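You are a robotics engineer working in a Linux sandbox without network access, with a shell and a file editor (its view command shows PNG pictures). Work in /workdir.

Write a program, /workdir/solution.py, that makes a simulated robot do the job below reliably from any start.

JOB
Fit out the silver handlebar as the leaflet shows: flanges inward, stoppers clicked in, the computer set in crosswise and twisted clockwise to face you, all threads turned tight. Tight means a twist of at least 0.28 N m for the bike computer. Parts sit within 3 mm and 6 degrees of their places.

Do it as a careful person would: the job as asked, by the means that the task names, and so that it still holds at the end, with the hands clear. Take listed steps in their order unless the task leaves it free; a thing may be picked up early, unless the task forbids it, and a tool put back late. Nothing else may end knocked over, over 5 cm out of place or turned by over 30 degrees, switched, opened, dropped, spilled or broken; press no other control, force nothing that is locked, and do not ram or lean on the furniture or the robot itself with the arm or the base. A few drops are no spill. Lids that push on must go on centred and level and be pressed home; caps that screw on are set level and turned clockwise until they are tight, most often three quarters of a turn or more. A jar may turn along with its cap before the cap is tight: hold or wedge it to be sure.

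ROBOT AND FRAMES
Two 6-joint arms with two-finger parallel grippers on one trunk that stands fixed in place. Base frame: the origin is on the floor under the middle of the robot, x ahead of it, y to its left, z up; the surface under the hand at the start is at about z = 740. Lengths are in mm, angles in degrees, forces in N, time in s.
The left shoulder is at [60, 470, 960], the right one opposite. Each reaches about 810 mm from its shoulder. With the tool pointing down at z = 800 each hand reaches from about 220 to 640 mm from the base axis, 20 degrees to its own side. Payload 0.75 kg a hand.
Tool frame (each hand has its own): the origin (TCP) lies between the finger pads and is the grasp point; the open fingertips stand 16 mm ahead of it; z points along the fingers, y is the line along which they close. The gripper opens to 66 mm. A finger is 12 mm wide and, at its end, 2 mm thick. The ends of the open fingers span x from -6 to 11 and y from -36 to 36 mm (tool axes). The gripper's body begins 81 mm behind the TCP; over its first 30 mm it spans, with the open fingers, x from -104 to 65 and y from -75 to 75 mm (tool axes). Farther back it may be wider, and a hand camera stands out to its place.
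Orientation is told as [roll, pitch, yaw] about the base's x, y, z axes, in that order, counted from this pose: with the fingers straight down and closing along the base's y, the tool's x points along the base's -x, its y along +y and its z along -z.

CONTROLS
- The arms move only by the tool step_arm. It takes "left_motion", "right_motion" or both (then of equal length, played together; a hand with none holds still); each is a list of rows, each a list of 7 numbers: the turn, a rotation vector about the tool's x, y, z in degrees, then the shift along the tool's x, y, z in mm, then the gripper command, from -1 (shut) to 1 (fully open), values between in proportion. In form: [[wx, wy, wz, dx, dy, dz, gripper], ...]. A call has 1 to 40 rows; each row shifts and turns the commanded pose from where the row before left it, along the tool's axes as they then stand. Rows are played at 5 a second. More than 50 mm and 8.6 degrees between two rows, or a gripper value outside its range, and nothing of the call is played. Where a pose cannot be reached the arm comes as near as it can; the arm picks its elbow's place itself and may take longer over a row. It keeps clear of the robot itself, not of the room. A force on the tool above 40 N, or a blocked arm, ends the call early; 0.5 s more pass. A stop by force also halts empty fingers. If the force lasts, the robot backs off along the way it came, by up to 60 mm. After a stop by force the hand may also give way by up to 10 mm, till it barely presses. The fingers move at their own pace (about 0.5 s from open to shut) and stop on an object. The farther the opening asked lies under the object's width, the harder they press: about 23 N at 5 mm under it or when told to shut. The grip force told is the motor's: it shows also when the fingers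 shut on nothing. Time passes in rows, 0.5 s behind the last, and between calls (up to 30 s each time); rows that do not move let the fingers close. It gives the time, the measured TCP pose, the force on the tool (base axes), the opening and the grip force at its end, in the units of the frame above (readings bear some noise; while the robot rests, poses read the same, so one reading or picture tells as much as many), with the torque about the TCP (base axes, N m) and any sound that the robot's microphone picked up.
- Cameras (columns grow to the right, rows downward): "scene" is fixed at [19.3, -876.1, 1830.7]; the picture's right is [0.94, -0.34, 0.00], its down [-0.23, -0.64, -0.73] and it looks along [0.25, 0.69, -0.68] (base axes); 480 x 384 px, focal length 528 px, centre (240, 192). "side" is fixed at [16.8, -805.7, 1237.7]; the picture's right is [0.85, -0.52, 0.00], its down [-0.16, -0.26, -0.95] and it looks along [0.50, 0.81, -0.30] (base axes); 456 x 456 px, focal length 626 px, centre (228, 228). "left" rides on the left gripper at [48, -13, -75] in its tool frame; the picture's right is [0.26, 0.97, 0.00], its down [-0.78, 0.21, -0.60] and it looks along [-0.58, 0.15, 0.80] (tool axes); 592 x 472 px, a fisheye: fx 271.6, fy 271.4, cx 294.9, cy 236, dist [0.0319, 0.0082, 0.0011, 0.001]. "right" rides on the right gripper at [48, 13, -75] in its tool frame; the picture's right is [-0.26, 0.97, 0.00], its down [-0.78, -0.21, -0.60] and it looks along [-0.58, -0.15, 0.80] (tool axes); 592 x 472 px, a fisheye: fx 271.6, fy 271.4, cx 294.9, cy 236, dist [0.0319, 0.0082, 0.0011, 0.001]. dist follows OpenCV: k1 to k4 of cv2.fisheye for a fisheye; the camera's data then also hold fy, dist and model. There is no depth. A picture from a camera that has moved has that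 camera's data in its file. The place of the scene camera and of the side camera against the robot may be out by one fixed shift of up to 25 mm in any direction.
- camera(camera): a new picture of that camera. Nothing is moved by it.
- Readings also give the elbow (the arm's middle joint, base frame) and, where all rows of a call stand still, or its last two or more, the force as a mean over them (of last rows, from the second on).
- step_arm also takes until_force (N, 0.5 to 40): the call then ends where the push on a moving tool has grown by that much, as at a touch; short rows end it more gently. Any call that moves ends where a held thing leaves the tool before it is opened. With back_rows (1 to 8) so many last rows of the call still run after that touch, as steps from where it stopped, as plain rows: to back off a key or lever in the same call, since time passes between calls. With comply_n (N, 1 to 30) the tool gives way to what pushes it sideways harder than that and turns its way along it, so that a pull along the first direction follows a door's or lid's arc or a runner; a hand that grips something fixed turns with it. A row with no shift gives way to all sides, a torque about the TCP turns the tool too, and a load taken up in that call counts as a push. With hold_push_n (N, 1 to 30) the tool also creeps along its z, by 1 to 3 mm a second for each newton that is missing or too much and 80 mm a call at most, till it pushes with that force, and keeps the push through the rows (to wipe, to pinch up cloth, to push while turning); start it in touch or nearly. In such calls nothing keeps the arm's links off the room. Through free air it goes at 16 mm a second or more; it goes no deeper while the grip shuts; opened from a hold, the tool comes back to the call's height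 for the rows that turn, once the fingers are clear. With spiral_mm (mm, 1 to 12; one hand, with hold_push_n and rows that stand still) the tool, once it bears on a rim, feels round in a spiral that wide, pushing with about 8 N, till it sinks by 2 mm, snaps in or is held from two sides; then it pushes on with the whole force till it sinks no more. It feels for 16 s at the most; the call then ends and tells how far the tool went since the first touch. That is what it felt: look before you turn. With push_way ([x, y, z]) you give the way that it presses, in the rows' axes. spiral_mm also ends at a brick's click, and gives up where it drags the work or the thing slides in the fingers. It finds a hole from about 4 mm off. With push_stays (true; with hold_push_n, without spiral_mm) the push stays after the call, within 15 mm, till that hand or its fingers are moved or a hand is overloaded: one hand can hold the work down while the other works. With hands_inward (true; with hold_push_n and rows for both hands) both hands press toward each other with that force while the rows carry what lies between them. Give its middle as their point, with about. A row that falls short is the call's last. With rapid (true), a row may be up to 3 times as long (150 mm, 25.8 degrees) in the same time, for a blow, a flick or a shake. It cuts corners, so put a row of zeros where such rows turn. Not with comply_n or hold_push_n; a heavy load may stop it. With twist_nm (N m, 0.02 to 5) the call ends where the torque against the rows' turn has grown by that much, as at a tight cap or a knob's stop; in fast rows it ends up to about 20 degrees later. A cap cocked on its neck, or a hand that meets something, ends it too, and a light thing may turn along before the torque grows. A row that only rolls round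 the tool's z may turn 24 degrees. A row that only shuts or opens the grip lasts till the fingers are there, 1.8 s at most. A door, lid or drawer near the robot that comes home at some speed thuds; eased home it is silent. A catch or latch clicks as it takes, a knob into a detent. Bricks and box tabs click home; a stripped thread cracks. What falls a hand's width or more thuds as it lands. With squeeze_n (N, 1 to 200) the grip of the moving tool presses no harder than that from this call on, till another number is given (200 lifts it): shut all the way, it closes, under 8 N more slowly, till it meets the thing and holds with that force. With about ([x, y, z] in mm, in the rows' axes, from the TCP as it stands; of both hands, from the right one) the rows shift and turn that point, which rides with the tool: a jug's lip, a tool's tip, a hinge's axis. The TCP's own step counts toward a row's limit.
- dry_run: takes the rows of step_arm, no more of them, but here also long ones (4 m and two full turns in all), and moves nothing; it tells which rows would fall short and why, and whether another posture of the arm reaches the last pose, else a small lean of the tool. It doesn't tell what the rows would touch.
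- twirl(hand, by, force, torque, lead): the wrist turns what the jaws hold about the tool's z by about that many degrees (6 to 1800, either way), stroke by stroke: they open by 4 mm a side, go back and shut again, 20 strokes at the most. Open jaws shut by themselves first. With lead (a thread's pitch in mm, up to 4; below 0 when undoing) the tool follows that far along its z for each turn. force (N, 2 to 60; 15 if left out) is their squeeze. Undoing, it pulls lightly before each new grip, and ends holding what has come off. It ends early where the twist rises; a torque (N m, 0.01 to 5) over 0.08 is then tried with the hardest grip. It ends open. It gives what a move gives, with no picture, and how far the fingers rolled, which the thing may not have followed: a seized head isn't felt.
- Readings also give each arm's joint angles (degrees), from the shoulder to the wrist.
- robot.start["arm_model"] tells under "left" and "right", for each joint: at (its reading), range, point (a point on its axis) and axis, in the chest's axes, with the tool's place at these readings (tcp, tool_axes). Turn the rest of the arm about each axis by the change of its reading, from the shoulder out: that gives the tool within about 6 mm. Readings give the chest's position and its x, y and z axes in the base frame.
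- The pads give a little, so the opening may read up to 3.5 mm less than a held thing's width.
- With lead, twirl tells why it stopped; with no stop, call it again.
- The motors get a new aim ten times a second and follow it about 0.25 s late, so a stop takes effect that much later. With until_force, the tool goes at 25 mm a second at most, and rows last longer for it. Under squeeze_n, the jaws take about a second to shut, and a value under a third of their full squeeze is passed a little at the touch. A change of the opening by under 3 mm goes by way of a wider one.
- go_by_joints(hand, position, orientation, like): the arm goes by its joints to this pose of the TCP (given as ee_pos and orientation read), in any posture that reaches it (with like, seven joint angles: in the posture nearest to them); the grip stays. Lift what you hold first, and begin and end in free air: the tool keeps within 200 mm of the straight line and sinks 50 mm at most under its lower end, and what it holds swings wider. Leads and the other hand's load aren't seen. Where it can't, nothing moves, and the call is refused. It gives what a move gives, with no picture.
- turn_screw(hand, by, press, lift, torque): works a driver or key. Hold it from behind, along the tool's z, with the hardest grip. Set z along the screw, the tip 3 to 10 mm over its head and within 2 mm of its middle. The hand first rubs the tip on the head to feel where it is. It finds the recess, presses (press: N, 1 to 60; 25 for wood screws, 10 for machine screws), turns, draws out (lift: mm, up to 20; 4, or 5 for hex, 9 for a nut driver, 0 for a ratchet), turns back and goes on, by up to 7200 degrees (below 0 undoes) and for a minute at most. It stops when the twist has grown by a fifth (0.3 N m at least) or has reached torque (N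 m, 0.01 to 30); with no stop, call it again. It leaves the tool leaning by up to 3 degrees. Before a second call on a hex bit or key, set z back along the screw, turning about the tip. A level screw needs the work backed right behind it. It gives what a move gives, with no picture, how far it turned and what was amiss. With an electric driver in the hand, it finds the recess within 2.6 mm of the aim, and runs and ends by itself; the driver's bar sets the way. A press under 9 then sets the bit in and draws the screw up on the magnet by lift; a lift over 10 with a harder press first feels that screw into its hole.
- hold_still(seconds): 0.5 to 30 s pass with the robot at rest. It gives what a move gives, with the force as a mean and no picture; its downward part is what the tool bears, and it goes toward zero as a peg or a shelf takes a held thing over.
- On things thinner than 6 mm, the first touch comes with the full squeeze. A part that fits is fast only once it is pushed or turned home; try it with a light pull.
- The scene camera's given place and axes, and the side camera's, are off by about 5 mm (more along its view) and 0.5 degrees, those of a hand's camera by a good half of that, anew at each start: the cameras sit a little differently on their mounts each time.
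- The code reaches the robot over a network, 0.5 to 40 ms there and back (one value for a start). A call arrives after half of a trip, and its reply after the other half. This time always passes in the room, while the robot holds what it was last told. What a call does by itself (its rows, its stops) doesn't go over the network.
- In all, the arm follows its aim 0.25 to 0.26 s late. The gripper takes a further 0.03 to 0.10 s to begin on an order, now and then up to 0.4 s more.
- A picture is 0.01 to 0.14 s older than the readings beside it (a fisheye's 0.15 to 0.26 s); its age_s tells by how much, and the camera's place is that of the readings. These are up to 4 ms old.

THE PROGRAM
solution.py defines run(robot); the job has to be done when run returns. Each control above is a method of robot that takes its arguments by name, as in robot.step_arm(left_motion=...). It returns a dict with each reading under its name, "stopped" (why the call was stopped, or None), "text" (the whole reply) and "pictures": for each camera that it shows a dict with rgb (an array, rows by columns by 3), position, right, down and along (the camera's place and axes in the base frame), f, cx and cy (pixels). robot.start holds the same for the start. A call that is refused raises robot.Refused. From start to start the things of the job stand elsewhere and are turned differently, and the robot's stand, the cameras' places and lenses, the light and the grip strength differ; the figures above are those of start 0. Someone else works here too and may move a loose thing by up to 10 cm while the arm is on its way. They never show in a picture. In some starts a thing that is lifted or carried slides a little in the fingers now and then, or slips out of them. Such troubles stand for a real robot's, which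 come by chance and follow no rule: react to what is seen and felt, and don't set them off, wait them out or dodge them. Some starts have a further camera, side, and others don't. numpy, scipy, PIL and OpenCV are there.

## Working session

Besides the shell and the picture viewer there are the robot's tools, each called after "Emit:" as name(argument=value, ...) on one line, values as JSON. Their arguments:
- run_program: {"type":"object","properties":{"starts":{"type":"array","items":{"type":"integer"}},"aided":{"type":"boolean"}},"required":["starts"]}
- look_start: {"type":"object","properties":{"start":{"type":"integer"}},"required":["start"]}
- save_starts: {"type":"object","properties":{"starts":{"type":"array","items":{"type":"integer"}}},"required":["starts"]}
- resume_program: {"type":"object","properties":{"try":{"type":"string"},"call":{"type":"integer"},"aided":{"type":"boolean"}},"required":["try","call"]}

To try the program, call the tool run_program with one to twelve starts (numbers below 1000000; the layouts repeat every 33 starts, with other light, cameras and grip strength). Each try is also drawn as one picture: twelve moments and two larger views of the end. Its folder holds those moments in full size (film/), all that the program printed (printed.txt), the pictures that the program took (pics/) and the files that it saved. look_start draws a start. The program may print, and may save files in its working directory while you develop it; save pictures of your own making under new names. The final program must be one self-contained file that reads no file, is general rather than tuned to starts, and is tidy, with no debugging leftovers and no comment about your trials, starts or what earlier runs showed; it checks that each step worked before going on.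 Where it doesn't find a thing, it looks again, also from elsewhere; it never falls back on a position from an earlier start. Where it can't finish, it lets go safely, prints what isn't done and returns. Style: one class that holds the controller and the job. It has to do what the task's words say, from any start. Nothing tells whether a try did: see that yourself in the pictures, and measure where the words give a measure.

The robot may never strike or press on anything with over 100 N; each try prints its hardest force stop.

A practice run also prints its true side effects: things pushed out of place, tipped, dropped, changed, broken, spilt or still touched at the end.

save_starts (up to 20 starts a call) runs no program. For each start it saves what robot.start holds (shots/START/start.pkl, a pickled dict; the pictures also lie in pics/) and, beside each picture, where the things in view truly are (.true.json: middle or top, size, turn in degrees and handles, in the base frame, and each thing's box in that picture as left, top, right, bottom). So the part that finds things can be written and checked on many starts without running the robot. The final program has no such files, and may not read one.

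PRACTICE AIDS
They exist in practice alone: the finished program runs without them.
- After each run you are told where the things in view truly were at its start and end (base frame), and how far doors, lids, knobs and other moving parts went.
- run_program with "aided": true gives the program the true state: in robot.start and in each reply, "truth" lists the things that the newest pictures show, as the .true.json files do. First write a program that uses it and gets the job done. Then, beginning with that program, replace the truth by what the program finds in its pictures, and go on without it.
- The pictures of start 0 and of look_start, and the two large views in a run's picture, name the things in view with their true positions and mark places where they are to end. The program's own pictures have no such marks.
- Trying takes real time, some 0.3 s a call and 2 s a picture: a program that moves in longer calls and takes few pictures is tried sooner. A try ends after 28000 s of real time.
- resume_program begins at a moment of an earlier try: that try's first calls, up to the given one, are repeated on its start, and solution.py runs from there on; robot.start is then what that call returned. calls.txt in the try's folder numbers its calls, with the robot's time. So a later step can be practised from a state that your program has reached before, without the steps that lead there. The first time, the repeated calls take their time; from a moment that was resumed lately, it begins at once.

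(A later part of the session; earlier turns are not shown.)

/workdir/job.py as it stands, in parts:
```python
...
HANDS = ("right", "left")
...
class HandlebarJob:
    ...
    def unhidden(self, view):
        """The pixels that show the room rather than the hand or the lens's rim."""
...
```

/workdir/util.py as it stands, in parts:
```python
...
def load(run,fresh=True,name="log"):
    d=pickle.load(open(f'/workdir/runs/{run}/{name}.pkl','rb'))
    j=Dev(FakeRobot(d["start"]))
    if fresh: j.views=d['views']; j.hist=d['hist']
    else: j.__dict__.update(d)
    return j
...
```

```bash
cd /workdir && cat src/40_plan.py src/70_job.py
```

```text
    # ------------------------------------------------------------------ planning

    def obstacles(self, skip=None):
        lying = [part for part in self.parts if part is not skip and part["pose"] is not None]
        return self.fixtures + [b for part in lying for b in blocks_of(part["solid"], part["pose"])]

    def leeway(self, hand, q):
        """By how many degrees the arm stays clear of its limits and of a straight elbow or wrist."""
        motors = q - self.offset[hand]
        room = np.minimum(motors - self.limits[hand][0], self.limits[hand][1] - motors).min(-1) - 4 * DEG
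        return np.min([room, q[..., 2] - 13 * DEG, q[..., 4] - 15 * DEG, 140 * DEG - np.abs(q[..., 3])], axis=0) / DEG

    def gaps(self, hand, q, width, blocks, load=None):
        """For sets of joint angles: the room left round the fingertips with their load, and round the rest of the arm."""
        elbow, wrist, T, _ = self.chain(hand, q)
        fingers = np.vstack([(FINGER_BALLS + [0, width / 2, 0, 0]) * [1, side, 1, 1] for side in (-1, 1)])
        front = fingers[:, 2] > -20
        tips = fingers[front] if load is None else np.vstack([fingers[front], load])
        balls = np.vstack([tips, fingers[~front], HAND_BALLS])
        points = balls[:, :3] @ np.swapaxes(T[..., :3, :3], -1, -2) + T[..., None, :3, 3]
        forearm = wrist[..., None, :] + np.linspace(0.15, 1, 6)[:, None] * (elbow - wrist)[..., None, :]
        room = distances(blocks, np.concatenate([points, forearm], -2)) - np.r_[balls[:, 3], np.full(6, 38)]
        return room[..., :len(tips)].min(-1), room[..., len(tips):].min(-1)

    def load(self, hand):
        part = self.held[hand]
        return None if part is None else balls_of(part["solid"], part["in_hand"])

    def width(self, hand):
        return max(self.opening[hand], self.reply[hand + "_width"])

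    def route(self, hand, goal):
        """A joint path to the goal that keeps clear of everything known, slower where it is tight; or None."""
        start, blocks = self.true_q(hand), self.obstacles()

        def room(q):
            return np.minimum(*self.gaps(hand, q, self.width(hand), blocks, self.load(hand)))

        ends = self.pose(hand, np.array([start, goal]))
        ends_room = room(np.array([start, goal]))

        def passable(a, b):
            q = np.array([a] + self.spaced(hand, [a, b], 14, 5))
            away = np.linalg.norm(self.pose(hand, q)[:, None, :3, 3] - ends[:, :3, 3], axis=-1)
            return (room(q) > np.minimum(25, (ends_room - 1.5 + 0.15 * away).min(1))).all()

        nodes, way = np.array([start, goal]), [0, 1]
        if not passable(start, goal):
            chance = np.random.default_rng(0)
            vias = [shifted(T, by) for T in ends for d in (25, 60, 120, 200) for by in (d * EZ, -d * T[:3, 2], d * (EZ - EX) / 1.4, -d * EX)]
            for share in chance.uniform(-0.1, 1.1, 60):
                T = self.pose(hand, start + share * (goal - start))
                vias.append(frame(turn(chance.normal(0, 0.15, 3)) @ T[:3, :3], (*(T[:2, 3] + chance.normal((-30, 0), 50)), chance.uniform(880, 1060))))
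            vias = self.joints(hand, np.array(vias))
            nodes = np.vstack([nodes, vias[(self.leeway(hand, vias) > 0) & (room(vias) > min(25, ends_room.min()))]])
            cost = np.linalg.norm((nodes[:, None] - nodes) * [5, 5, 4, 1.5, 2, 1], axis=-1) + 0.3
            passed = set()
            while True:
                length, before = dijkstra(cost, indices=1, return_predecessors=True)
                if np.isinf(length[0]):
                    return None
                way = [0]
                while way[-1] != 1:
                    way.append(before[way[-1]])
                for i, j in zip(way[:-1], way[1:]):
                    if (i, j) not in passed and not passable(nodes[i], nodes[j]):
                        cost[i, j] = cost[j, i] = np.inf
                        break
                    passed.add((i, j))
                else:
                    break
        path = np.array([start] + self.spaced(hand, nodes[way], 5, 1.1))
        rows = np.r_[0, np.cumsum(1 / np.clip(room(path[1:]) / 7, 2, 6.5))]
        at = np.linspace(0, rows[-1], int(np.ceil(rows[-1])) + 1)[1:]
        return np.stack([np.interp(at, rows, angles) for angles in path.T], -1)

    def travel(self, hand, T):
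        """Takes the tool to T through free air."""
        goal = self.joints(hand, T)
        path = self.route(hand, goal) if self.leeway(hand, goal) > -2 else None
        if path is None:
            raise RuntimeError(f"the {hand} hand finds no free way")
        if self.follow({hand: path}) or np.abs(goal - self.true_q(hand)).max() > 6 * DEG:
            raise RuntimeError(f"the {hand} hand was stopped on its way")

    @staticmethod
    def approach(T, distances_off):
        """Tool poses that lie back from T along the fingers."""
        return T[..., None, :, :] @ frame(p=-np.array(distances_off)[:, None] * EZ)

    def strain(self, hand, q):
        """The cost of working near the arm's limits."""
        leeway = self.leeway(hand, q)
        return np.where(leeway > 0, (np.maximum(20 - leeway, 0) / 10) ** 2, np.inf)

    @staticmethod
    def crowding(tips, body):
        """The cost of passing with only so much room round the fingertips and round the arm."""
        cost = 0.6 * np.maximum(4 - tips, 0) ** 2 + (np.maximum(20 - body, 0) / 4) ** 2
        return np.where((tips > -1) & (body > 2), cost, np.inf)

    def grasp_costs(self, hand, part, tools, prices, margin=0.0):
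        """What it costs to take the part with each of these tool poses, and the way in and the opening for each.

        Poses that cannot come within the margin of the best are not looked into."""
        shape = tools.shape[:-2]
        tools, prices = tools.reshape(-1, 4, 4), np.broadcast_to(prices, shape).ravel()
        costs, entries = np.full(len(tools), np.inf), np.zeros((len(tools), 4))
        queue = np.flatnonzero((tools[:, 2, 2] < -0.25) & (prices < np.inf))
        least = prices[queue] + self.strain(hand, self.joints(hand, tools[queue]))
        queue, least = queue[np.argsort(least)], np.sort(least)
        blocks, across = np.array(self.obstacles(part)), part["solid"]["across"]
        for first in range(0, len(queue), 40):
            if least[first] >= costs.min() + margin:
                break
            some = queue[first:first + 40]
            shut, body = self.gaps(hand, self.joints(hand, tools[some]), across - 2, blocks)
            possible = self.crowding(shut, body) < np.inf
            some, shut = some[possible], shut[possible]
            for upward, slack, price in ((0, 16, 0), (0, 9, 2), (1, 16, 0.5), (1, 9, 2.5)) if len(some) else ():
                ways = upward * EZ - (1 - upward) * tools[some, :3, 2]
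                q = self.joints(hand, frame(p=ways[:, None] * np.array([[0], [12], [28], [48], [70]])) @ tools[some, None])
                tips, body = (gap.min(1) for gap in self.gaps(hand, q, across + slack, blocks))
                cost = prices[some] + price + self.strain(hand, q).max(1) + self.crowding(np.minimum(tips, shut), body)
                better = cost < costs[some]
                costs[some[better]], entries[some[better]] = cost[better], np.c_[ways, np.full(len(some), across + slack)][better]
        return costs.reshape(shape), entries.reshape(shape + (4,))

    def threading(self, hand, in_hand, stations):
        """The best way for this hand to carry a part, held like that, along the bar: its cost and its tool pose at the bar's end."""
        rolls = np.arange(-48, 49, 8.0)
        upright = inverse(axis_frame(in_hand[:3, 3], in_hand[:3, 2], -EZ))
        at_end = self.ends[hand] @ frame(about(2, rolls * DEG)) @ upright
        q = self.joints(hand, frame(p=np.outer(stations, self.ends[hand][:3, 2])) @ at_end[:, None])
        tips, body = (gap.min(1) for gap in self.gaps(hand, q, RELEASE, self.fixtures))
        leeway = self.leeway(hand, q).min(1)
        cost = (rolls / 30) ** 2 + self.crowding(tips, body + 4) + (np.maximum(30 - leeway, 0) / 10) ** 2
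        cost[leeway < 0] = np.inf
        return cost.min(), at_end[cost.argmin()]

    @staticmethod
    def holds(solid):
        """Ways to hold the part, as the tool's pose in its frame, each with its price."""
        if solid is COMPUTER:
            return [(clasping(flip, lean, along, roll, 6 - 0.4 * abs(roll)), (along / 20) ** 2 + abs(roll) / 2 + max(lean - 40, 0) / 5)
                    for flip in (0, 180) for lean in (-45, -38, -30, -20, 0, 20, 28, 36, 43, 49)
                    for along in (-24, -12, 0, 12, 24) for roll in (0, -10, 10)]
        if solid is GRIP:
            ways = [(along, pitch, depth, ((along - 30) / 28) ** 2 + (pitch / 25) ** 2 + (depth - 3) / 4)
                    for along in (-25, 0, 18, 32) for pitch in (-20, 0, 20, 40) for depth in (3, 7, 10) if along < 32 or pitch >= 0]
        elif solid is COLLAR:
            ways = [(-1, pitch, depth, ((pitch - 10) / 25) ** 2 + ((depth - 3) / 4) ** 2)
                    for pitch in (-45, -20, 0, 12, 28, 45, 60) for depth in (3, 5, 7, 10)]
        else:
            ways = [(along, pitch, depth, ((pitch - 45) / 25) ** 2 + abs(depth - 7) / 4 + price)
                    for pitch in (-20, 0, 12, 28, 45, 60) for depth in (3, 7, 10) for along, price in ((max(flush(pitch, depth), -6), 0), (0, 6))]
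        return [(holding(np.eye(4), along, 0, pitch, depth), price) for along, pitch, depth, price in ways]

    def grasps(self, solid, price_of):
        """Tool poses in the part's frame with their prices, to which price_of adds what each hold costs later on."""
        holds = self.holds(solid)
        turns = frame(about(2, np.arange(0, 360, 360 if solid is COMPUTER else 6) * DEG))
        turns = np.vstack([turns, frame(about(1, np.pi)) @ turns]) if solid is COLLAR else turns
        prices = [price + price_of(inverse(hold)) for hold, price in holds]
        return np.vstack([turns @ hold for hold, _ in holds]), np.repeat(prices, len(turns))

    def plan_pick(self, part, uses):
        """The best way to take the part where it lies; uses holds the grasps of each hand that may take it."""
        plans = []
        for hand, (grasps, prices) in uses.items():
            tools = part["pose"] @ grasps
            costs, entries = self.grasp_costs(hand, part, tools, prices + 8 * tools[:, 2, 1] ** 2)
            plans.append({"cost": costs.min(), "hand": hand, "grasp": grasps[costs.argmin()], "entry": entries[costs.argmin()]})
        return min(plans, key=lambda plan: plan["cost"])

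    def free_places(self, part, pose):
        """Poses on clear spots of the table in which the part could lie as it does in this pose."""
        solid, R = part["solid"], pose[:3, :3]
        height = max(outer * np.hypot(*R[2, :2]) - z * R[2, 2] for *ends, _, outer in solid["tubes"] for z in ends)
        spots = np.array([(*(self.stand[:2, 3] + (x, y)), TABLE + 12) for x in range(-300, -80, 30) for y in range(-385, 386, 35)])
        size = np.linalg.norm(balls_of(solid, np.eye(4))[:, :3], axis=1).max()
        spots = spots[distances(self.obstacles(part)[1:], spots) > size + 18]
        yaws = np.arange(0, 360, 15 if solid is COMPUTER else 360 if abs(R[2, 2]) > 0.9 else 45) * DEG
        return (frame(p=spots[:, None] + (height - 12) * EZ) @ frame(about(2, yaws) @ R)).reshape(-1, 4, 4)

    def plan_relay(self, part, uses):
        """The best way to move the part to a place from which it can be taken for its use; at worst to the middle of the table."""
        places = self.free_places(part, part["pose"])
        carries = []
        for hand in HANDS:
            grasps, prices = self.grasps(part["solid"], lambda in_hand: 0)
            tools = part["pose"] @ grasps
            costs, entries = self.grasp_costs(hand, part, tools, prices + 8 * tools[:, 2, 1] ** 2, 8)
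            good = np.argsort(costs)[:np.isfinite(costs).sum()]
            carries += [(hand, grasps[k], costs[k], entries[k]) for k in good[np.unique(np.geomspace(1, len(good), 14).astype(int)) - 1]] if len(good) else []
        if not carries or not len(places):
            return {"cost": np.inf}
        carrying = np.array([cost + self.strain(hand, self.joints(hand, places @ grasp)) for hand, grasp, cost, _ in carries]).min(0)
        onward = 60 + np.linalg.norm(places[:, :2, 3] - (320, 0), axis=1) / 5
        for hand, (grasps, prices) in uses.items():
            good = np.flatnonzero(prices < prices.min() + 4)
            good = good[::len(good) // 40 + 1]
            costs = self.grasp_costs(hand, part, places[:, None] @ grasps[good], prices[good] + carrying[:, None], 4)[0]
            onward = np.fmin(onward, costs.min(1, initial=np.inf) - np.nan_to_num(carrying, posinf=0))
        plans = []
        for hand, grasp, cost, entry in carries:
            costs, exits = self.grasp_costs(hand, part, places @ grasp, cost + onward)
            k = costs.argmin()
            plans.append({"cost": costs[k], "hand": hand, "grasp": grasp, "entry": entry, "place": places[k], "exit": exits[k]})
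        return min(plans, key=lambda plan: plan["cost"])

    # ------------------------------------------------------------------ the job

    def free_hands(self):
        """Lets go of what the hands hold, on the bar or the mount where it is, else on the table, and parks them."""
        for hand in HANDS:
            part = self.held[hand]
            if part is not None and "seat" not in part:
                self.lay_aside(hand)
            elif part is not None:
                self.relax(hand)
                part["pose"], self.held[hand] = self.carried(hand), None
                self.fingers(hand, part["solid"]["across"] + 14)
                self.slide(hand, self.approach(self.tool(hand), [40])[0])
        for hand in HANDS:
            self.park(hand)

    def persist(self, step, *arguments):
        """Carries out a step; after a mishap it looks over the table again and tries anew. Tells whether it worked."""
        for attempt in range(ATTEMPTS):
            try:
                if self.upset:
                    self.free_hands()
                    self.take_stock(self.survey(SHIFTS[attempt % len(SHIFTS)]))
                self.upset = True
                step(*arguments)
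                self.upset = False
                return True
            except self.troubles as trouble:
                print(f"Trouble: {trouble}.")
        return False

    def run(self):
        chains = [[(f"the {hand} {name}", self.fit_part, hand, solid, seat) for name, solid, seat in SEATS] for hand in HANDS]
        chains.append([("the computer", self.fit_computer)])
        try:
            self.get_bearings()
            for steps in chains:
                while steps and self.persist(*steps[0][1:]):
                    print(f"Fitted {steps.pop(0)[0]}.")
                    self.mark("step%d" % (9 - sum(map(len, chains))))
            self.free_hands()
        except self.troubles as trouble:
            print(f"Giving up: {trouble}.")
        if any(chains):
            print(f"Not done: {', '.join(step[0] for steps in chains for step in steps)}.")
```

```bash
cd /workdir && cat src/55_bar.py
```

```text
    # ------------------------------------------------------------------ fitting out the bar

    def on_bar(self, hand, s):
        return self.ends[hand] @ frame(p=s * EZ)

    def station(self, hand, T):
        """How far in from the bar's end T lies."""
        return (inverse(self.ends[hand]) @ T)[2, 3]

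    def sight_end(self, hand):
        """Measures the bar's end closely, with the camera of the hand that will work on it."""
        self.opening[hand], views = OPEN, []
        for roll in (-15, 30, 5):
            self.travel(hand, self.approach(holding(self.ends[hand], 5, SIDE[hand] * roll, 15), [40])[0])
            views.append(self.look(hand))
        T, share = self.fit(BAR_END, self.ends[hand], views, (4, 4, 4, 0.5, 0.7, 0.1), self.ends[hand])
        self.note(BAR_END, self.ends[hand][:3, 3], T, share)
        if share > 0.4:
            self.ends[hand] = axis_frame(T[:3, 3], T[:3, 2], EZ)

    def seen_on_bar(self, hand, solid, near, views, play=0.7):
        """The pose and share of a part's outline where it is on the bar, about that station and cocked by about play degrees."""
        shapes = [STOPPER_HEAD if solid is STOPPER else dict(solid, shaft=11.1)]
        if solid is COLLAR and near < 20:
            shapes.append(BUTTED_COLLAR)
        best = max((self.fit(shape, self.on_bar(hand, near + off), views, (1.5, 1.5, 5, play, play, 0.1), self.ends[hand], (4, 2.5, 1.5, 1, 0.7))
                    for shape in shapes for off in (0, -5, -10, -18, 5)), key=lambda fit: fit[1])
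        self.note(solid, self.on_bar(hand, near)[:3, 3], *best)
        return best

    def locate_on_bar(self, hand, part):
        """Measures where on the bar a part sits, from here and else from other sides; gives its station."""
        views = []
        for roll in (None, 20, -20):
            if roll:
                self.opening[hand] = OPEN
                self.travel(hand, self.approach(holding(part["pose"], -25, roll, 15), [55])[0])
            views = views[-1:] + [self.look(hand)]
            T, share = self.seen_on_bar(hand, part["solid"], self.station(hand, part["pose"]), views)
            if share > (0.45 if roll else 0.55):
                part["pose"] = axis_frame(T[:3, 3], self.ends[hand][:3, 2], EZ)
                return self.station(hand, T)
        self.parts = [other for other in self.parts if other is not part]
        raise RuntimeError(f"the {part['solid']['name']} is not on the bar")

    def offered(self, hand, lined_up, tilt, place):
        """The tool pose that holds the part nose down by that tilt, with its front at that place from the bar's end."""
        part, end = self.held[hand], self.ends[hand]
        front = frame(p=-part["solid"]["tubes"][-1][1] * EZ)
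        return end @ frame(about(0, tilt * DEG), place) @ front @ inverse(end) @ lined_up @ inverse(part["in_hand"])

    def line_up(self, hand, seat, tilt, place):
        """Brings the held part before the bar's end; gives its pose were it level and at that end."""
        part = self.held[hand]
        for _ in range(4):
            cost, T = self.threading(hand, part["in_hand"], np.linspace(-part["solid"]["tubes"][-1][1] - 25, seat, 3))
            if cost == np.inf:
                break
            lined_up = T @ part["in_hand"]
            self.travel(hand, self.offered(hand, lined_up, tilt, place - 17 * EZ))
            seen = self.check_hold(hand, self.look(hand))
            T = self.offered(hand, lined_up, tilt, place - EZ)
            if seen and self.leeway(hand, self.joints(hand, T)) > 0 and np.abs(difference(T, self.tool(hand))[3:]).max() < 8 * DEG:
                self.slide(hand, T, 4)
                self.settle(hand, T, 0.7)
                self.tell(hand, "pre", T)
                return lined_up
        raise RuntimeError(f"the {part['solid']['name']} cannot be lined up with the bar")

    def started(self, hand):
        """Whether the held part is on the bar: a stopper by how far it has gone in, a ring by its looks."""
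        part, end = self.held[hand], self.ends[hand]
        solid, T, share = part["solid"], self.carried(hand), 1.0
        if solid is not STOPPER:
            T, share = self.seen_on_bar(hand, solid, self.station(hand, T), [self.look(hand)], 4)
        tip = apply(inverse(end) @ T, solid["tubes"][-1][1] * EZ)
        print("   tip", tip, (inverse(end) @ T)[:2, 2] / DEG, "%.2f" % share, self.heard)
        if share < 0.6 or tip[2] < 4 or np.hypot(*tip[:2]) > 4 or T[:3, 2] @ end[:3, 2] < np.cos(9 * DEG):
            return False
        part["in_hand"] = inverse(self.tool(hand)) @ T
        return True

    def thread(self, hand, seat):
        """Starts the held part on the bar: a ring is hooked over the bar's upper edge and levelled, a stopper circles into the bore."""
        part, end = self.held[hand], self.ends[hand]
        solid, front = part["solid"], part["solid"]["tubes"][-1][1]
        for aside, up in ((0, 0.3), (0, -1), (0, 1.6), (1.2, 0.3), (-1.2, 0.3)):
            stages = np.array(PLUGGING if solid is STOPPER else HOOKING) + (0, aside, up, 0, 0, 0)
            lined_up, path = self.line_up(hand, seat, stages[0, 0], stages[0, 1:4]), []
            for tilt, *place, push, down in np.linspace(stages[:-1], stages[1:], 5, axis=1)[:, 1:].reshape(-1, 6):
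                path.append(self.loaded(hand, self.offered(hand, lined_up, tilt, place), push * end[:3, 2] - down * EZ, end[:3, 3]))
            part["seat"] = hand, seat
            self.follow({hand: path}, free=False)
            if self.started(hand) or "snap" in self.heard:
                return
            self.relax(hand)
            self.slide(hand, shifted(self.tool(hand), -(self.station(hand, self.carried(hand)) + front + 20) * end[:3, 2]), 5, free=False)
            del part["seat"]
        raise RuntimeError(f"the {solid['name']} does not go on the bar")

    def push_along(self, hand, goal, home):
        """Slides the held part in along the bar to that station, presses it home if told to, and lets it go."""
        part, axis = self.held[hand], self.ends[hand][:3, 2]
        front, up = part["solid"]["tubes"][-1][1], self.carried(hand)[:3, 1]

        def lined_up():
            P = self.carried(hand)
            guided = np.clip(self.station(hand, P) + front, 0, 2 * front)
            bearing = front - guided / 2
            if guided < 35:
                P = axis_frame(apply(P, bearing * EZ) - bearing * axis, axis, up)
            return self.station(hand, P), P[:3, 3], P @ inverse(part["in_hand"])

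        s, at, T = lined_up()
        for _ in range(16):
            before, stroke = s, min(goal - s, 16 if s < 0 else 30)
            if stroke < 2.5:
                break
            self.slide(hand, shifted(T, stroke * axis), 5, free=False)
            self.tell(hand, "stroke %.1f" % (s + stroke - goal), shifted(T, stroke * axis))
            s, at, T = lined_up()
            if s - before < 0.4 * stroke and goal - s > 5:
                wiggle = [frame(about(2, angle * DEG), at) @ frame(p=-at) @ T for angle in (0, 0, 1.2, 2.5, 0, -2.5, -1.2, 0)]
                self.follow({hand: [self.loaded(hand, T, 7 * min(k, 1) * axis, at) for k, T in enumerate(wiggle)]}, free=False)
                self.tell(hand, "unjam", T)
                s, at, T = lined_up()
            if s - before < 1:
                break
        if home:
            self.press(hand, T, 7 * axis, at)
            self.tell(hand, "press %.1f" % (lined_up()[0] - goal), T)
        self.relax(hand)
        part["pressed"] = home
        part["pose"], self.held[hand] = self.on_bar(hand, self.station(hand, self.carried(hand))), None
        self.fingers(hand, RELEASE)
        self.slide(hand, self.approach(self.tool(hand), [40])[0])

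    def reach_on_bar(self, hand, part, hold):
        """The tool pose for this hold on a part that is on the bar, from which the part can be pushed to its seat."""
        cost, T = self.threading(hand, inverse(hold), np.array([self.station(hand, part["pose"]), part["seat"][1]]))
        if cost == np.inf:
            raise RuntimeError(f"the {part['solid']['name']} cannot be reached on the bar")
        return shifted(T, (part["pose"] - self.ends[hand])[:3, 3])

    def regrip(self, hand, part):
        """Takes a part that is on the bar anew, with no finger ahead of it."""
        pitch, depth = (45, 7) if part["solid"] is STOPPER else (12, 3)
        hold = holding(np.eye(4), 25 if part["solid"] is GRIP else flush(pitch, depth) - 0.7, 0, pitch, depth)
        T = self.reach_on_bar(hand, part, hold)
        self.opening[hand] = RELEASE
        self.travel(hand, self.approach(T, [35])[0])
        self.slide(hand, T, 6)
        self.settle(hand, T, 0.8, 2)
        self.fingers(hand, 0)
        part["in_hand"], self.held[hand] = inverse(hold), part

    def click_in(self, hand, part):
        """Pushes on a stopper's head with the shut fingertips until it clicks."""
        axis, T = self.ends[hand][:3, 2], self.reach_on_bar(hand, part, holding(np.eye(4), -9, 0, 45, 15))
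        self.opening[hand] = 0
        self.travel(hand, shifted(T, -18 * axis))
        self.slide(hand, shifted(T, -4 * axis), 5)
        self.settle(hand, shifted(T, -4 * axis), 1.5, 2)
        T = shifted(T, (part["seat"][1] - self.station(hand, part["pose"])) * axis)
        self.slide(hand, shifted(T, -2 * axis), 3, free=False)
        self.tell(hand, "near %s" % self.heard, T)
        for force in (9, 14, 19):
            self.press(hand, T, force * axis, apply(T, 15 * EZ))
            self.tell(hand, "thumb %d %s" % (force, self.heard), T)
            if "snap" in self.heard[-1:]:
                break
        self.slide(hand, shifted(T, -15 * axis), 5, free=False)
        self.opening[hand] = RELEASE
        self.travel(hand, self.approach(T, [40])[0])

    def choose(self, hand, solid, seat):
        """The part of this kind that is laid out for this seat: on this hand's side, and an inner collar by its grip's flange."""
        lying = sorted((part for part in self.parts if "seat" not in part), key=lambda part: -SIDE[hand] * part["pose"][1, 3])
        grips, own = ([part for part in lying if part["solid"] is kind] for kind in (GRIP, solid))
        if not own:
            raise RuntimeError(f"no {solid['name']} was found")
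        if seat == SEATS[0][2] and grips:
            return min(own[:2], key=lambda part: np.linalg.norm(part["pose"][:3, 3] - apply(grips[0]["pose"], 94 * EZ)))
        return own[0]

    def fit_part(self, hand, solid, seat):
        """Puts a part of this kind on its seat, or finishes seating the one that is there."""
        part = next((part for part in self.parts if part.get("seat") == (hand, seat)), None)
        self.make_way(hand)
        if part is None:
            if seat == SEATS[0][2]:
                self.sight_end(hand)
            part, stations = self.choose(hand, solid, seat), np.linspace(-solid["tubes"][-1][1] - 25, seat, 3)
            self.pick(part, self.stage(part, {hand: self.grasps(solid, lambda in_hand: self.threading(hand, in_hand, stations)[0])}))
            self.heard = []
            self.thread(hand, seat)
            self.push_along(hand, *((seat, True) if solid is GRIP else (seat - 4, False)))
        for _ in range(4):
            gap = seat - self.locate_on_bar(hand, part)
            print("  gap %.1f" % gap, self.notes[-1][3], self.heard)
            if "snap" in self.heard[-1:] if solid is STOPPER else gap < 2.5 and part.get("pressed"):
                return
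            if solid is STOPPER and gap < 12:
                self.click_in(hand, part)
            else:
                self.regrip(hand, part)
                self.push_along(hand, *((seat - 4, False) if solid is STOPPER else (seat, True)))
        raise RuntimeError(f"the {solid['name']} does not go home")
```

```bash
cd /workdir && cat src/60_computer.py
```

```text
    # ------------------------------------------------------------------ fitting the computer

    def in_socket(self, yaw, height=0.0):
        """The computer's pose in or over the mount; at yaw 90 it lies crosswise, at 0 it faces the rider."""
        return self.socket @ frame(about(2, np.asarray(yaw) * DEG), np.multiply.outer(SET_IN + np.asarray(height), EZ))

    def bearing(self, hand):
        """The direction from this hand's shoulder to the mount."""
        x, y, _ = self.stand[:3, 3] - self.shoulder[hand]
        return np.arctan2(y, x) / DEG

    def poised(self, tilt, height):
        """The computer's pose crosswise over the mount, tipped toward the robot about the ring's near rim."""
        rim = np.array([0, 17, -SET_IN])
        return self.in_socket(CROSSWISE, height) @ frame(about(0, -np.asarray(tilt) * DEG), rim) @ frame(p=-rim)

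    def setting(self, hand, in_hand):
        """What it costs to set the computer in when it is held like that, and how far the arm has to tip it to reach."""
        tilts = np.arange(0, 37, 2.0)
        q = self.joints(hand, self.poised(tilts[:, None], np.array([1, 25])) @ inverse(in_hand))
        cost = (tilts / 11) ** 2 + self.strain(hand, q).max(1)
        some = cost < np.inf
        if some.any():
            cost[some] += self.crowding(*(gap.min(1) for gap in self.gaps(hand, q[some], 58, self.fixtures)))
        return cost.min(), tilts[cost.argmin()]

    def view_mount(self, hand, swing=0.0):
        """A picture of the mount from above and behind."""
        self.make_way(hand)
        R = about(2, (self.bearing(hand) + swing) * DEG)
        for back in range(35, 200, 10):
            T = downward(self.socket[:3, 3] + R @ (-back, 0, 62), self.bearing(hand) + swing, 25)
            if self.leeway(hand, self.joints(hand, T)) > 8:
                break
        self.travel(hand, T)
        return self.look(hand)

    def sight_socket(self, views):
        T, share = self.fit(MOUNT, self.socket, views, (3, 3, 2, 0.5, 0.5, 0.1))
        self.note(MOUNT, self.socket[:3, 3], T, share)
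        if share > 0.5:
            self.socket = frame(self.socket[:3, :3], T[:3, 3])

    def read_computer(self, part):
        """Looks at the computer on the mount and notes its yaw; tells whether it sits in the socket."""
        hand = "left" if self.stand[1, 3] > 0 else "right"
        yaw, views, others = part["yaw"], [], [other for other in self.parts if other is not part]
        for swing in (0, 20, -20):
            views.append(self.view_mount(hand, swing))
            best = (None, 0.0)
            for off in sorted(range(-180, 180, 12), key=abs):
                best = max(best, self.fit(COMPUTER, self.in_socket(yaw + off), views, (3, 3, 1, 3, 3, 10)), key=lambda fit: fit[1])
                if best[1] > 0.8:
                    break
            self.note(COMPUTER, self.in_socket(yaw)[:3, 3], *best)
            if best[1] > 0.55:
                local = inverse(self.in_socket(yaw)) @ best[0]
                part["pose"], part["yaw"] = best[0], yaw + np.arctan2(local[1, 0], local[0, 0]) / DEG
                self.parts = others + [part]
                print("  read %.1f" % part["yaw"], local[:3, 3], local[:2, 2] / DEG, best[1], tr(self, "bike computer"))
                return np.linalg.norm(local[:3, 3]) < 3 and local[2, 2] > np.cos(4 * DEG)
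        self.parts = others
        raise RuntimeError("the computer is not on the mount")

    def hover(self, hand, tilt):
        """Lowers the computer to just over the mount, checking its hold on the way; tells whether it got there."""
        for height in (8, 2, 2, 2):
            goal = self.poised(tilt, height + max(3 - tilt / 4, 0))
            T = goal @ inverse(self.held[hand]["in_hand"])
            if self.leeway(hand, self.joints(hand, T)) < -2:
                break
            self.slide(hand, T, 4)
            self.settle(hand, T, 0.6 if height < 5 else 1.5)
            self.tell(hand, "over %d" % tilt, T)
            seen = self.check_hold(hand, self.look(hand))
            if seen and height < 5 and (np.abs(difference(self.carried(hand), goal)) < (1.3, 1.3, 2, 4 * DEG, 4 * DEG, 1.5 * DEG)).all():
                return True
        return False

    def set_in(self, part):
        """Takes the computer, holds it crosswise just over the mount and lets it settle into it."""
        plan = self.stage(part, {hand: self.grasps(COMPUTER, lambda in_hand: self.setting(hand, in_hand)[0]) for hand in HANDS})
        hand = plan["hand"]
        self.opening[hand] = OPEN
        views = [] if "seat" in part else [self.view_mount(hand, swing) for swing in (-20, 20)]
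        self.sight_socket(views)
        self.pick(part, plan)
        for _ in range(3):
            cost, tilt = self.setting(hand, part["in_hand"])
            if cost == np.inf:
                break
            self.travel(hand, self.poised(tilt, 25) @ inverse(part["in_hand"]))
            views.append(self.look(hand))
            self.check_hold(hand, views[-1])
            self.sight_socket(views)
            if self.hover(hand, tilt):
                part.update(seat="mount", yaw=CROSSWISE, turned=False, pose=self.in_socket(CROSSWISE))
                return self.let_go(hand)
            self.slide(hand, shifted(self.tool(hand), 20 * EZ), 5)
        raise RuntimeError("the computer cannot be brought over the mount")

    def let_go(self, hand):
        """Releases the computer on the mount and draws the hand away."""
        self.held[hand] = None
        self.fingers(hand, OPEN)
        self.slide(hand, shifted(self.tool(hand), 28 * unit(EZ - self.tool(hand)[:3, 2])))

    def sweep(self, hand, grasp, yaws):
        """The cost of each step of turning the computer through these yaws in this grasp."""
        q = self.joints(hand, self.in_socket(yaws) @ grasp)
        cost = self.strain(hand, q)
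        some = cost < np.inf
        if some.any():
            cost[some] += self.crowding(*self.gaps(hand, q[some], 56, self.fixtures)) / 4
        return cost

    def plan_twist(self, lowest):
        """The hand and the grasp that turn the computer down to this yaw best, and the highest yaw at which they can take it."""
        yaws, plans = lowest + np.arange(0, 103, 4.0), []
        for hand in HANDS:
            for lean in (30, 38, 42, 46):
                for along in (-12, -20, -26):
                    for roll in (0, -7, 7, -13, 13, -16, 16):
                        grasp = clasping(0, lean, along, roll, 7 - abs(roll) / 4)
                        cost = np.maximum.accumulate(self.sweep(hand, grasp, yaws))
                        highest = yaws[cost <= max(cost[4] + 1, 3)].max()
                        plans.append({"cost": cost[4] + (roll / 10) ** 2 + (along / 30) ** 2 - highest / 60,
                                      "hand": hand, "grasp": grasp, "highest": highest})
        return min(plans, key=lambda plan: plan["cost"])

    def twist(self, part, plan, lowest):
        """Takes the computer in the mount and turns it clockwise to this yaw or against its stop; tells whether it is tight."""
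        hand, grasp = plan["hand"], plan["grasp"]
        self.make_way(hand)
        self.opening[hand] = OPEN
        T = self.in_socket(part["yaw"]) @ grasp
        self.travel(hand, shifted(T, 32 * unit(EZ - T[:3, 2])))
        self.slide(hand, T, 5)
        self.settle(hand, T, 1.8, 8)
        self.tell(hand, "pinch", T)
        self.fingers(hand, 0)
        part["in_hand"], self.held[hand] = inverse(grasp), part
        yaws = np.arange(part["yaw"], lowest, -1.5)
        path = self.joints(hand, self.in_socket(yaws, -4) @ grasp)
        path = path[np.minimum.accumulate(self.leeway(hand, path)) > -3]
        quick, torque = max(np.count_nonzero(yaws > 6), 1), 0.0
        for rows in [path[:quick:2], *path[quick:, None]]:
            self.follow({hand: rows}, free=False)
            local = inverse(self.socket) @ self.carried(hand)
            part["yaw"], torque = np.arctan2(local[1, 0], local[0, 0]) / DEG, self.reply[hand + "_wrist_torque"][2]
            print("tw %.1f:%.2f" % (part["yaw"], torque), end=" ")
            if torque > 0.7:
                break
        self.let_go(hand)
        return torque > 0.55

    @staticmethod
    def pushing(poses, sense, end, heading, lean, off=0.0):
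        """Tool poses whose shut fingertips lie that far off the long side that turns the computer this way, near this end."""
        R = downward((0, 0, 0), heading, lean)[:3, :3]
        edges = (SHUT_FINGERS - SHUT_FINGERS[0]) @ R.T
        edges = edges[edges[:, 2] < 6.5] * (1, 1, 0)
        outward, inward = end * poses[..., :3, 0], sense * end * poses[..., :3, 1]
        ahead = inward @ edges.T
        touching = softmax(ahead / 1.5, axis=-1) @ edges
        lever, out = 23 - (touching * outward).sum(-1), 23 + off + ahead.max(-1)
        point = poses[..., :3, 3] + lever[..., None] * outward - out[..., None] * inward - 7.5 * EZ
        return frame(R, point - R @ SHUT_FINGERS[0])

    def plan_nudge(self, part, pose, by, steepest):
        """The best push of a fingertip that turns the computer from this pose by that angle, or as far as one push goes.

        The fingers point at most steepest degrees away from the way they push."""
        sense, blocks = np.sign(by), self.obstacles(part)
        turns = np.linspace(0, by, int(abs(by) / 3) + 2)
        shortfall = np.where(np.abs(turns) > 7, np.abs(turns - by) / 3, np.inf)
        poses = pose @ frame(about(2, turns * DEG))
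        plans = [{"cost": np.inf}]
        for hand in HANDS:
            x, y, _ = pose[:3, 3] - self.shoulder[hand]
            for end in (-1, 1):
                for heading in np.arctan2(y, x) / DEG + np.arange(-40, 41, 10):
                    slant = np.arccos(sense * end * poses[:, :3, 1] @ about(2, heading * DEG)[:, 0]) / DEG
                    for lean in (20, 28, 36, 43, 48, 52, 56) if slant[0] < steepest else ():
                        q = self.joints(hand, self.pushing(poses, sense, end, heading, lean, np.array([[0], [8]])))
                        cost = (3 * self.strain(hand, q) + self.crowding(*self.gaps(hand, q, 0, blocks)) / 4).max(0)
                        cost = np.maximum.accumulate(np.where(slant < steepest, cost + (slant / 55) ** 2, np.inf)) + shortfall
                        plans.append({"cost": cost.min(), "hand": hand, "how": (sense, end, heading, lean), "by": turns[cost.argmin()]})
        return min(plans, key=lambda plan: plan["cost"])

    def nudge(self, part, pose, plan):
        """Turns the computer with a fingertip as planned."""
        if plan["cost"] == np.inf:
            raise RuntimeError("no fingertip can reach the computer")
        hand, how, by = plan["hand"], plan["how"], plan["by"]
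        self.make_way(hand)
        self.opening[hand] = 0
        T = self.pushing(pose, *how, 7)
        self.travel(hand, shifted(T, 25 * unit(EZ - T[:3, 2])))
        self.slide(hand, shifted(T, 6 * unit(EZ - T[:3, 2])), 5)
        self.settle(hand, T, 1.8, 8)
        push = down = before = 0.0
        for angle in np.r_[np.linspace(0, by, int(abs(by) / 9) + 2), [by] * 5]:
            poses = pose @ frame(about(2, np.linspace(before, angle, 4)[1:] * DEG))
            way = how[0] * how[1] * poses[-1, :3, 1]
            tools = self.pushing(poses, *how)
            self.follow({hand: [self.loaded(hand, T, push * way - down * EZ, apply(T, 15 * EZ)) for T in tools]}, free=False)
            part["pose"], T, before = poses[-1], tools[-1], angle
            lag = (T - self.tool(hand))[:3, 3]
            push, down = np.clip(push + 0.8 * (lag @ way - 1.5), 0, 14), np.clip(down - 0.2 * lag[2], -2, 3)
            if angle == by and lag @ way < 2:
                break
        print("  force", push, down)
        self.tell(hand, "pushed %s %.0f %s" % (hand, by, np.round(how)), T)
        T = shifted(self.tool(hand), -8 * way)
        self.slide(hand, T, 4)
        self.slide(hand, shifted(T, 25 * unit(EZ - T[:3, 2])))
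        self.opening[hand] = OPEN

    def swivel(self, part):
        """Turns the computer on the table if it has the room and the fingers then get at it much better; tells whether it did."""
        uses = dict.fromkeys(HANDS, self.grasps(COMPUTER, lambda in_hand: 0))
        pose, best = part["pose"], (self.plan_pick(part, uses)["cost"] - 8, None)
        for by in (30, -30, 50, -50, 70, -70) if best[0] > 0 else ():
            plan = self.plan_nudge(part, pose, by, 65)
            if plan["cost"] < best[0]:
                halfway, part["pose"] = pose @ frame(about(2, np.array([0.5, 1]) * plan["by"] * DEG))
                swept = np.vstack([balls_of(COMPUTER, halfway), balls_of(COMPUTER, part["pose"])])
                if (distances(self.obstacles(part)[1:], swept[:, :3]) > swept[:, 3] - 3).all():
                    best = min(best, (plan["cost"] + self.plan_pick(part, uses)["cost"], plan), key=lambda entry: entry[0])
        part["pose"] = pose
        if best[1]:
            self.nudge(part, pose, best[1])
        return best[1] is not None

    def turn_to(self, part, highest):
        """Turns the computer clockwise in the mount until its yaw is at most this, with a fingertip or, if that is hard, in a pinch."""
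        pinch = self.plan_twist(highest - 12)
        for _ in range(7):
            if part["yaw"] < highest + 1:
                return
            plan = self.plan_nudge(part, self.in_socket(part["yaw"]), highest - 16 - part["yaw"], 115)
            if plan["cost"] > pinch["cost"] + 10 and part["yaw"] < pinch["highest"] + 1:
                self.twist(part, pinch, highest - 14)
            else:
                self.nudge(part, self.in_socket(part["yaw"]), plan)
                part["yaw"] += plan["by"]
            if not self.read_computer(part):
                raise RuntimeError("the computer has come out of the socket")
        raise RuntimeError("the computer does not turn in the mount")

    def fit_computer(self):
        """Sets the computer in crosswise and twists it tight."""
        part = next((part for part in self.parts if part["solid"] is COMPUTER), {"solid": COMPUTER, "seat": "mount", "yaw": CROSSWISE})
        seated = "seat" in part and self.read_computer(part)
        if not seated or not (part.get("turned") or abs(part["yaw"] - CROSSWISE) < 5):
            self.set_in(part)
            if not self.read_computer(part) or abs(part["yaw"] - CROSSWISE) > 5:
                raise RuntimeError("the computer has not settled into the socket")
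        part["turned"] = True
        plan = self.plan_twist(-6)
        if plan["cost"] == np.inf:
            raise RuntimeError("no hand can twist the computer")
        self.turn_to(part, plan["highest"])
        tight = self.twist(part, plan, -13)
        if not (self.read_computer(part) and tight and abs(part["yaw"]) < 5):
            raise RuntimeError("the computer is not tight")
```

```bash
cd /workdir && cat util.py | head -60; ls runs | tail -50 | tr '\n' ' '; cat t32.py; cat mock.py | head -70
```

```text
import os; os.environ.setdefault('OMP_NUM_THREADS','1'); os.environ.setdefault('OPENBLAS_NUM_THREADS','1')
from job import *
import re, glob, json, sys
import __main__; __main__.Refused=type("Refused",(Exception,),{})
class FakeRobot:
    def __init__(s,start): s.start=start
def load(run,fresh=True,name="log"):
    d=pickle.load(open(f'/workdir/runs/{run}/{name}.pkl','rb'))
    j=Dev(FakeRobot(d["start"]))
    if fresh: j.views=d['views']; j.hist=d['hist']
    else: j.__dict__.update(d)
    return j
def truth(n):
    th={}
    for f in glob.glob(f'/workdir/shots/{n%33}/pics/*.true.json'):
        for t in json.load(open(f))['things']: th[(t['name'],tuple(t['centre']))]=t
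    return list(th.values())
def show(ims,cols,name='a',sc=1):
    ims=[cv2.resize(i,None,fx=sc,fy=sc,interpolation=cv2.INTER_AREA if sc<1 else cv2.INTER_CUBIC) if sc!=1 else i for i in ims]
    H=max(i.shape[0] for i in ims); W=max(i.shape[1] for i in ims); rows=(len(ims)+cols-1)//cols
    M=np.zeros((rows*H,cols*W,3),np.uint8)
    for k,i in enumerate(ims): M[k//cols*H:k//cols*H+i.shape[0],k%cols*W:k%cols*W+i.shape[1]]=i if i.ndim==3 else i[...,None]
    cv2.imwrite(f'/workdir/view/{name}.png',M[:,:,::-1])
def loadcal(run):
    j=load(run); j.offset,j.mount,fx=pickle.load(open(f'/workdir/cal_{run}.pkl','rb'))
    for v,f in zip(j.views,fx): v['fix']=f
    return j
def bright(im,g=0.55): return (255*(im/255.)**g).astype(np.uint8)
def overlay(j,solid,T,v,size=None,sc=3,g=0.7,pad=15,im=None):
    L=inverse(j.camera(v))@T; P,N=outline(solid,inverse(L)[:3,3]); px=to_pixels(v['lens'],apply(L,P))
    lo=np.maximum(px.min(0)-pad,0).astype(int); hi=np.minimum(px.max(0)+pad,[591,471]).astype(int)
    if (hi-lo).min()<8: return None
    if size: sc=size/(hi-lo).max()
    im=cv2.resize((bright(v['rgb'],g) if im is None else im)[lo[1]:hi[1],lo[0]:hi[0]],None,fx=sc,fy=sc,interpolation=cv2.INTER_CUBIC)
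    for p in (px-lo+.5)*sc-.5: cv2.circle(im,(int(p[0]*8),int(p[1]*8)),8,(0,255,0),-1,cv2.LINE_AA,3)
    cv2.putText(im,str(v.get('n','')),(2,12),0,.45,(255,255,0),1)
    return im
def load5(run):
    import geo0
    V,X=geo0.load(run); j=loadcal('006_start13'); j.views=[]
    for n,p in enumerate(V):
        j.views.append({'hand':p['h'],'rgb':np.array(p['rgb']),'width':66.,'lens':j.lens['left'],'pose':frame(p['R'],p['C']),'n':n})
    j.camera=lambda v:v['pose']
    return j
def tposes(things):
    out=[]
    for t in things:
        c=np.array(t['centre'],float); y=t['yaw']*DEG
        if abs(c[1])>560: continue
        ax=np.array([-np.sin(y),np.cos(y),0])
        if t['name']=='lock collar': out.append(('collar',COLLAR,axis_frame(c,ax,EZ)))
        if t['name']=='flanged grip': out.append(('grip',GRIP,axis_frame(c,ax,EZ)))
        if t['name']=='bar end stopper': out.append(('stopper',STOPPER,axis_frame(c+[0,0,9],-EZ,EY)))
        if t['name']=='bike computer': out.append(('computer',COMPUTER,frame(about(2,y+np.pi/2),c+[0,0,10])))
    return out
def nearest(j,solid,T,n=4,views=None):
    sc=[]
    for v in views or j.views:
        e=j.edges(solid,T,v,1)
        if e: sc.append((len(e[0])*np.median(e[3]),v['n'],v))
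019_start28 020_start22 020_start28 021_start28 022_start28 023_start28 024_start28 025_start28 026_start28 027_start28 028_start28 029_start22 029_start28 030_start22 030_start26 031_start22 032_start22 032_start26 033_start22 033_start26 034_start0 034_start12 034_start13 034_start5 035_start0 035_start16 035_start2 035_start21 035_start4 036_start2 038_start1 038_start11 038_start12 038_start2 038_start21 039_start0 039_start12 039_start14 039_start15 039_start18 040_start33 040_start36 040_start39 040_start42 040_start48 041_start43 041_start50 041_start52 041_start53 041_start56 from t22 import *
def staged(j,part):
    log=[]
    def pick(p,plan): log.append('relay:%s r%.0f c%.0f'%(plan['hand'][0],np.arcsin(plan['grasp'][2,1])/DEG,plan['cost'])); j.rel=plan
    def set_down(*a): part['pose']=j.rel['place']
    def nudge(p,pose,plan): log.append('swivel%.0f'%plan['by']); part['pose']=pose@frame(about(2,.85*plan['by']*DEG))
    j.pick,j.set_down,j.nudge=pick,set_down,nudge
    try: p=j.stage(part,j.uses); log.append('%s r%.0f c%.0f'%(p['hand'][0],np.arcsin(p['grasp'][2,1])/DEG,p['cost']))
    except RuntimeError as e: log.append('FAIL')
    return ' '.join(log)
if __name__=='__main__':
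  rng=np.random.default_rng(1)
  for n in map(int,sys.argv[2:] or range(33)):
    T=[p for p in world(n).parts if p['solid'] is COMPUTER][0]['pose']; j=fitted(n); part={'solid':COMPUTER,'pose':T}; j.parts.append(part); t=time.time()
    j.uses={hand: j.grasps(COMPUTER, lambda in_hand: j.setting(hand, in_hand)[0]) for hand in HANDS}
    out=[staged(j,part)]
    while len(out)<1+int(sys.argv[1]):
        a=rng.uniform(0,7); P=shifted(T,rng.uniform(50,100)*np.array([np.cos(a),np.sin(a),0])); b=balls_of(COMPUTER,P)
        if (distances(j.obstacles(part)[1:],b[:,:3])>b[:,3]+3).all(): part['pose']=P; out.append('(%d,%d) '%tuple(P[:2,3])+staged(j,part))
    sys.stdout.write('%d %.0fs %s\n'%(n,time.time()-t,' | '.join(out))); sys.stdout.flush()
"""Kinematic mock: exercises control flow; perception runs on a logged picture but its result is replaced."""
from util import *
import job
class Mock(Dev):
    pass
def make(run):
    j=relink(load(run,fresh=False,name='log')); V=j.views; j.views=[]; j.hist=[]; j.troubles=(RuntimeError,)
    class R:
        Refused=RuntimeError; start=j.start; n=0
    j.robot=R(); j.upset=False; j.held=dict.fromkeys(HANDS); j.heard=[]; j.reply=dict(j.reply,stopped=None)
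    def play(aims,**o):
        j.robot.n+=1
        for h,p in aims.items():
            j.aim[h]=np.array(p[-1]); j.q[h]=j.aim[h]-j.sag(h,j.aim[h]-j.sag(h,j.aim[h]))
            j.reply[h+'_width']=max(j.opening[h],0 if j.opening[h] else getattr(j,'expect',28))
            j.reply[h+'_wrist_torque']=[0,0,.8]
    j.play=play; j.FRICTION=j.FRICTION*0
    def look(h,rested=False):
        v=dict([v for v in V if v['hand']==h][-1],q=j.q[h].copy()); j.views.append(v); return v
    j.look=look; fit=j.fit
    def fake(solid,guess,views,spread,*a,**k):
        fit(solid,guess,views,spread,np.eye(4),(2,)); return guess,.9 if views else 0
    j.fit=fake; j.mark=lambda n:None
    pick=j.pick
    def p2(part,plan): j.expect=part['solid']['across']-2; pick(part,plan)
    j.pick=p2
    return j,V
if __name__=='__main__':
    j,V=make(sys.argv[1]); j.parts=[]; j.fit,f=Dev.fit.__get__(j),j.fit; j.take_stock(V[:20]); j.fit=f
    ci=j.click_in
    def c2(h,p): ci(h,p); j.heard.append('snap')
    j.click_in=c2
    for name,solid,seat in SEATS: j.fit_part('right',solid,seat)
    try: j.fit_computer()
    except RuntimeError as e: print(e)
    j.free_hands()
```

```bash
cd /workdir && cat > t37.py <<'E'
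from util import *
def tint(j,v,lo=30):
    u=v['rgb'][::4,::4][j.unhidden(v)[::4,::4]>0]+1.0; u=u[(u[:,1]>lo)&(u.max(1)<245)]
    return np.median(np.log(u[:,:2]/u[:,1:]),axis=0)
for run in sorted(os.listdir('runs')):
    if run<'034' or not os.path.exists(f'runs/{run}/log.pkl'): continue
    j=load(run)
    if len(j.views)<20: continue
    out=run
    for h in HANDS:
        s={'hand':h,'rgb':np.array(j.start['pictures'][h]['rgb'],np.uint8),'width':66.,'lens':j.lens[h]}
        T=np.array([tint(j,v) for v in j.views[:20] if v['hand']==h]); m=np.median(T,0)
        A=np.array([tint(j,v) for v in j.views if v['hand']==h])
        out+=' | %s start-sv %s sv %s worst %.2f'%(h[0],(tint(j,s)-m).round(2),m.round(2),np.abs(A-m).max())
    sys.stdout.write(out+'\n')
E
python3 t37.py; python3 t36.py
```

```text
034_start0 | r start-sv [0. 0.] sv [ 0.   -0.02] worst 0.02 | l start-sv [-0.01  0.02] sv [0.05 0.04] worst 0.02
034_start12 | r start-sv [-0.  0.] sv [0.09 0.07] worst 0.02 | l start-sv [-0. -0.] sv [0.07 0.07] worst 0.03
034_start13 | r start-sv [0. 0.] sv [-0.01 -0.02] worst 0.02 | l start-sv [ 0.01 -0.  ] sv [ 0.01 -0.01] worst 0.05
034_start5 | r start-sv [-0. -0.] sv [0.02 0.07] worst 0.01 | l start-sv [-0.01  0.  ] sv [0.02 0.07] worst 0.02
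035_start0 | r start-sv [0. 0.] sv [ 0.   -0.02] worst 0.02 | l start-sv [-0.01  0.02] sv [0.05 0.04] worst 0.02
035_start16 | r start-sv [-0. -0.] sv [0.05 0.05] worst 0.03 | l start-sv [-0.    0.01] sv [0.02 0.05] worst 0.02
035_start2 | r start-sv [-0. -0.] sv [0.08 0.11] worst 0.02 | l start-sv [ 0. -0.] sv [0.07 0.13] worst 0.22
035_start21 | r start-sv [0. 0.] sv [0.02 0.04] worst 0.01 | l start-sv [-0.01  0.  ] sv [0.04 0.04] worst 0.12
035_start4 | r start-sv [-0.  0.] sv [0.04 0.06] worst 0.02 | l start-sv [0. 0.] sv [0.03 0.05] worst 0.01
038_start1 | r start-sv [0. 0.] sv [0.02 0.08] worst 0.01 | l start-sv [-0.  0.] sv [0.01 0.08] worst 0.03
038_start11 | r start-sv [-0. -0.] sv [ 0.03 -0.01] worst 0.03 | l start-sv [ 0. -0.] sv [0.05 0.02] worst 0.14
038_start12 | r start-sv [-0.  0.] sv [0.09 0.07] worst 0.02 | l start-sv [-0. -0.] sv [0.07 0.07] worst 0.04
038_start2 | r start-sv [-0. -0.] sv [0.08 0.11] worst 0.02 | l start-sv [ 0. -0.] sv [0.07 0.13] worst 0.21
038_start21 | r start-sv [0. 0.] sv [0.02 0.04] worst 0.01 | l start-sv [-0.01  0.  ] sv [0.04 0.04] worst 0.01
039_start0 | r start-sv [0. 0.] sv [ 0.   -0.02] worst 0.02 | l start-sv [-0.01  0.02] sv [0.05 0.04] worst 0.02
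039_start12 | r start-sv [-0.  0.] sv [0.09 0.07] worst 0.01 | l start-sv [-0. -0.] sv [0.07 0.07] worst 0.05
039_start14 | r start-sv [0.   0.01] sv [0.01 0.05] worst 0.01 | l start-sv [-0.01  0.  ] sv [0.02 0.07] worst 0.08
039_start15 | r start-sv [-0.  0.] sv [0.02 0.01] worst 0.02 | l start-sv [0. 0.] sv [0.04 0.02] worst 0.01
039_start18 | r start-sv [0. 0.] sv [-0.01  0.  ] worst 0.02 | l start-sv [0.   0.01] sv [ 0.   -0.01] worst 0.02
040_start33 | r start-sv [-0.01 -0.01] sv [ 0.07 -0.02] worst 0.02 | l start-sv [-0.02  0.  ] sv [0.06 0.03] worst 0.02
040_start36 | r start-sv [0. 0.] sv [-0.04 -0.  ] worst 0.01 | l start-sv [-0.01  0.01] sv [-0.02  0.02] worst 0.02
040_start39 | r start-sv [-0.  0.] sv [0.12 0.15] worst 0.02 | l start-sv [-0.  0.] sv [0.08 0.13] worst 0.01
040_start42 | r start-sv [-0.  0.] sv [0.1  0.08] worst 0.02 | l start-sv [0. 0.] sv [0.1 0.1] worst 0.02
040_start48 | r start-sv [ 0. -0.] sv [0.04 0.08] worst 0.02 | l start-sv [ 0. -0.] sv [0.03 0.07] worst 0.02
041_start43 | r start-sv [0. 0.] sv [0.05 0.06] worst 0.00 | l start-sv [-0. -0.] sv [0.03 0.03] worst 0.01
041_start50 | r start-sv [0.   0.01] sv [ 0.02 -0.01] worst 0.01 | l start-sv [-0.  0.] sv [0.3  0.17] worst 0.01
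041_start52 | r start-sv [-0. -0.] sv [0.11 0.12] worst 0.00 | l start-sv [ 0. -0.] sv [0.11 0.1 ] worst 0.01
041_start53 | r start-sv [ 0. -0.] sv [-0.    0.05] worst 0.01 | l start-sv [ 0. -0.] sv [0.01 0.01] worst 0.02
041_start56 | r start-sv [ 0. -0.] sv [0.03 0.03] worst 0.01 | l start-sv [-0.  0.] sv [0.01 0.01] worst 0.00
r/g lo 70l:-0.10 80r:-0.08 84r:-0.04 72l:-0.04 97l:-0.04 | med 0.03 | hi 29r:0.11 88l:0.11 61r:0.11 62l:0.12 3r:0.12
g/b lo 80r:-0.07 84r:-0.06 19l:-0.04 70l:-0.03 69r:-0.02 | med 0.05 | hi 2l:0.12 82l:0.13 24r:0.15 24l:0.15 8l:0.15
p25 lo 96r:48.00 22r:49.00 88l:52.00 22l:54.00 82l:58.00 | med 90.00 | hi 0r:125.00 93r:133.00 3l:134.00 64l:140.00 69l:143.00
med lo 96r:85.00 22r:91.00 66r:92.00 10l:97.00 94r:97.00 | med 116.00 | hi 68r:154.00 93r:154.00 3l:156.00 64l:163.00 69l:191.00
sat lo 0l:0.00 2r:0.00 4l:0.00 4r:0.00 5l:0.00 | med 0.00 | hi 84r:0.06 69l:0.07 28l:0.07 93r:0.09 80r:0.10
noise lo 90l:0.81 88l:0.84 4l:0.84 0l:0.85 83l:0.85 | med 1.06 | hi 80r:1.30 18r:1.30 35r:1.32 93r:1.38 69l:1.41
sharp lo 65r:1.67 4r:1.71 4l:1.73 24r:1.74 90l:1.75 | med 2.14 | hi 89r:2.59 15l:2.59 94l:2.60 77r:2.61 96l:2.67
greyfrac lo 0l:0.52 3l:0.53 6l:0.55 16l:0.57 98l:0.59 | med 0.79 | hi 92r:0.88 4r:0.89 26r:0.89 31r:0.90 27r:0.90
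152
```

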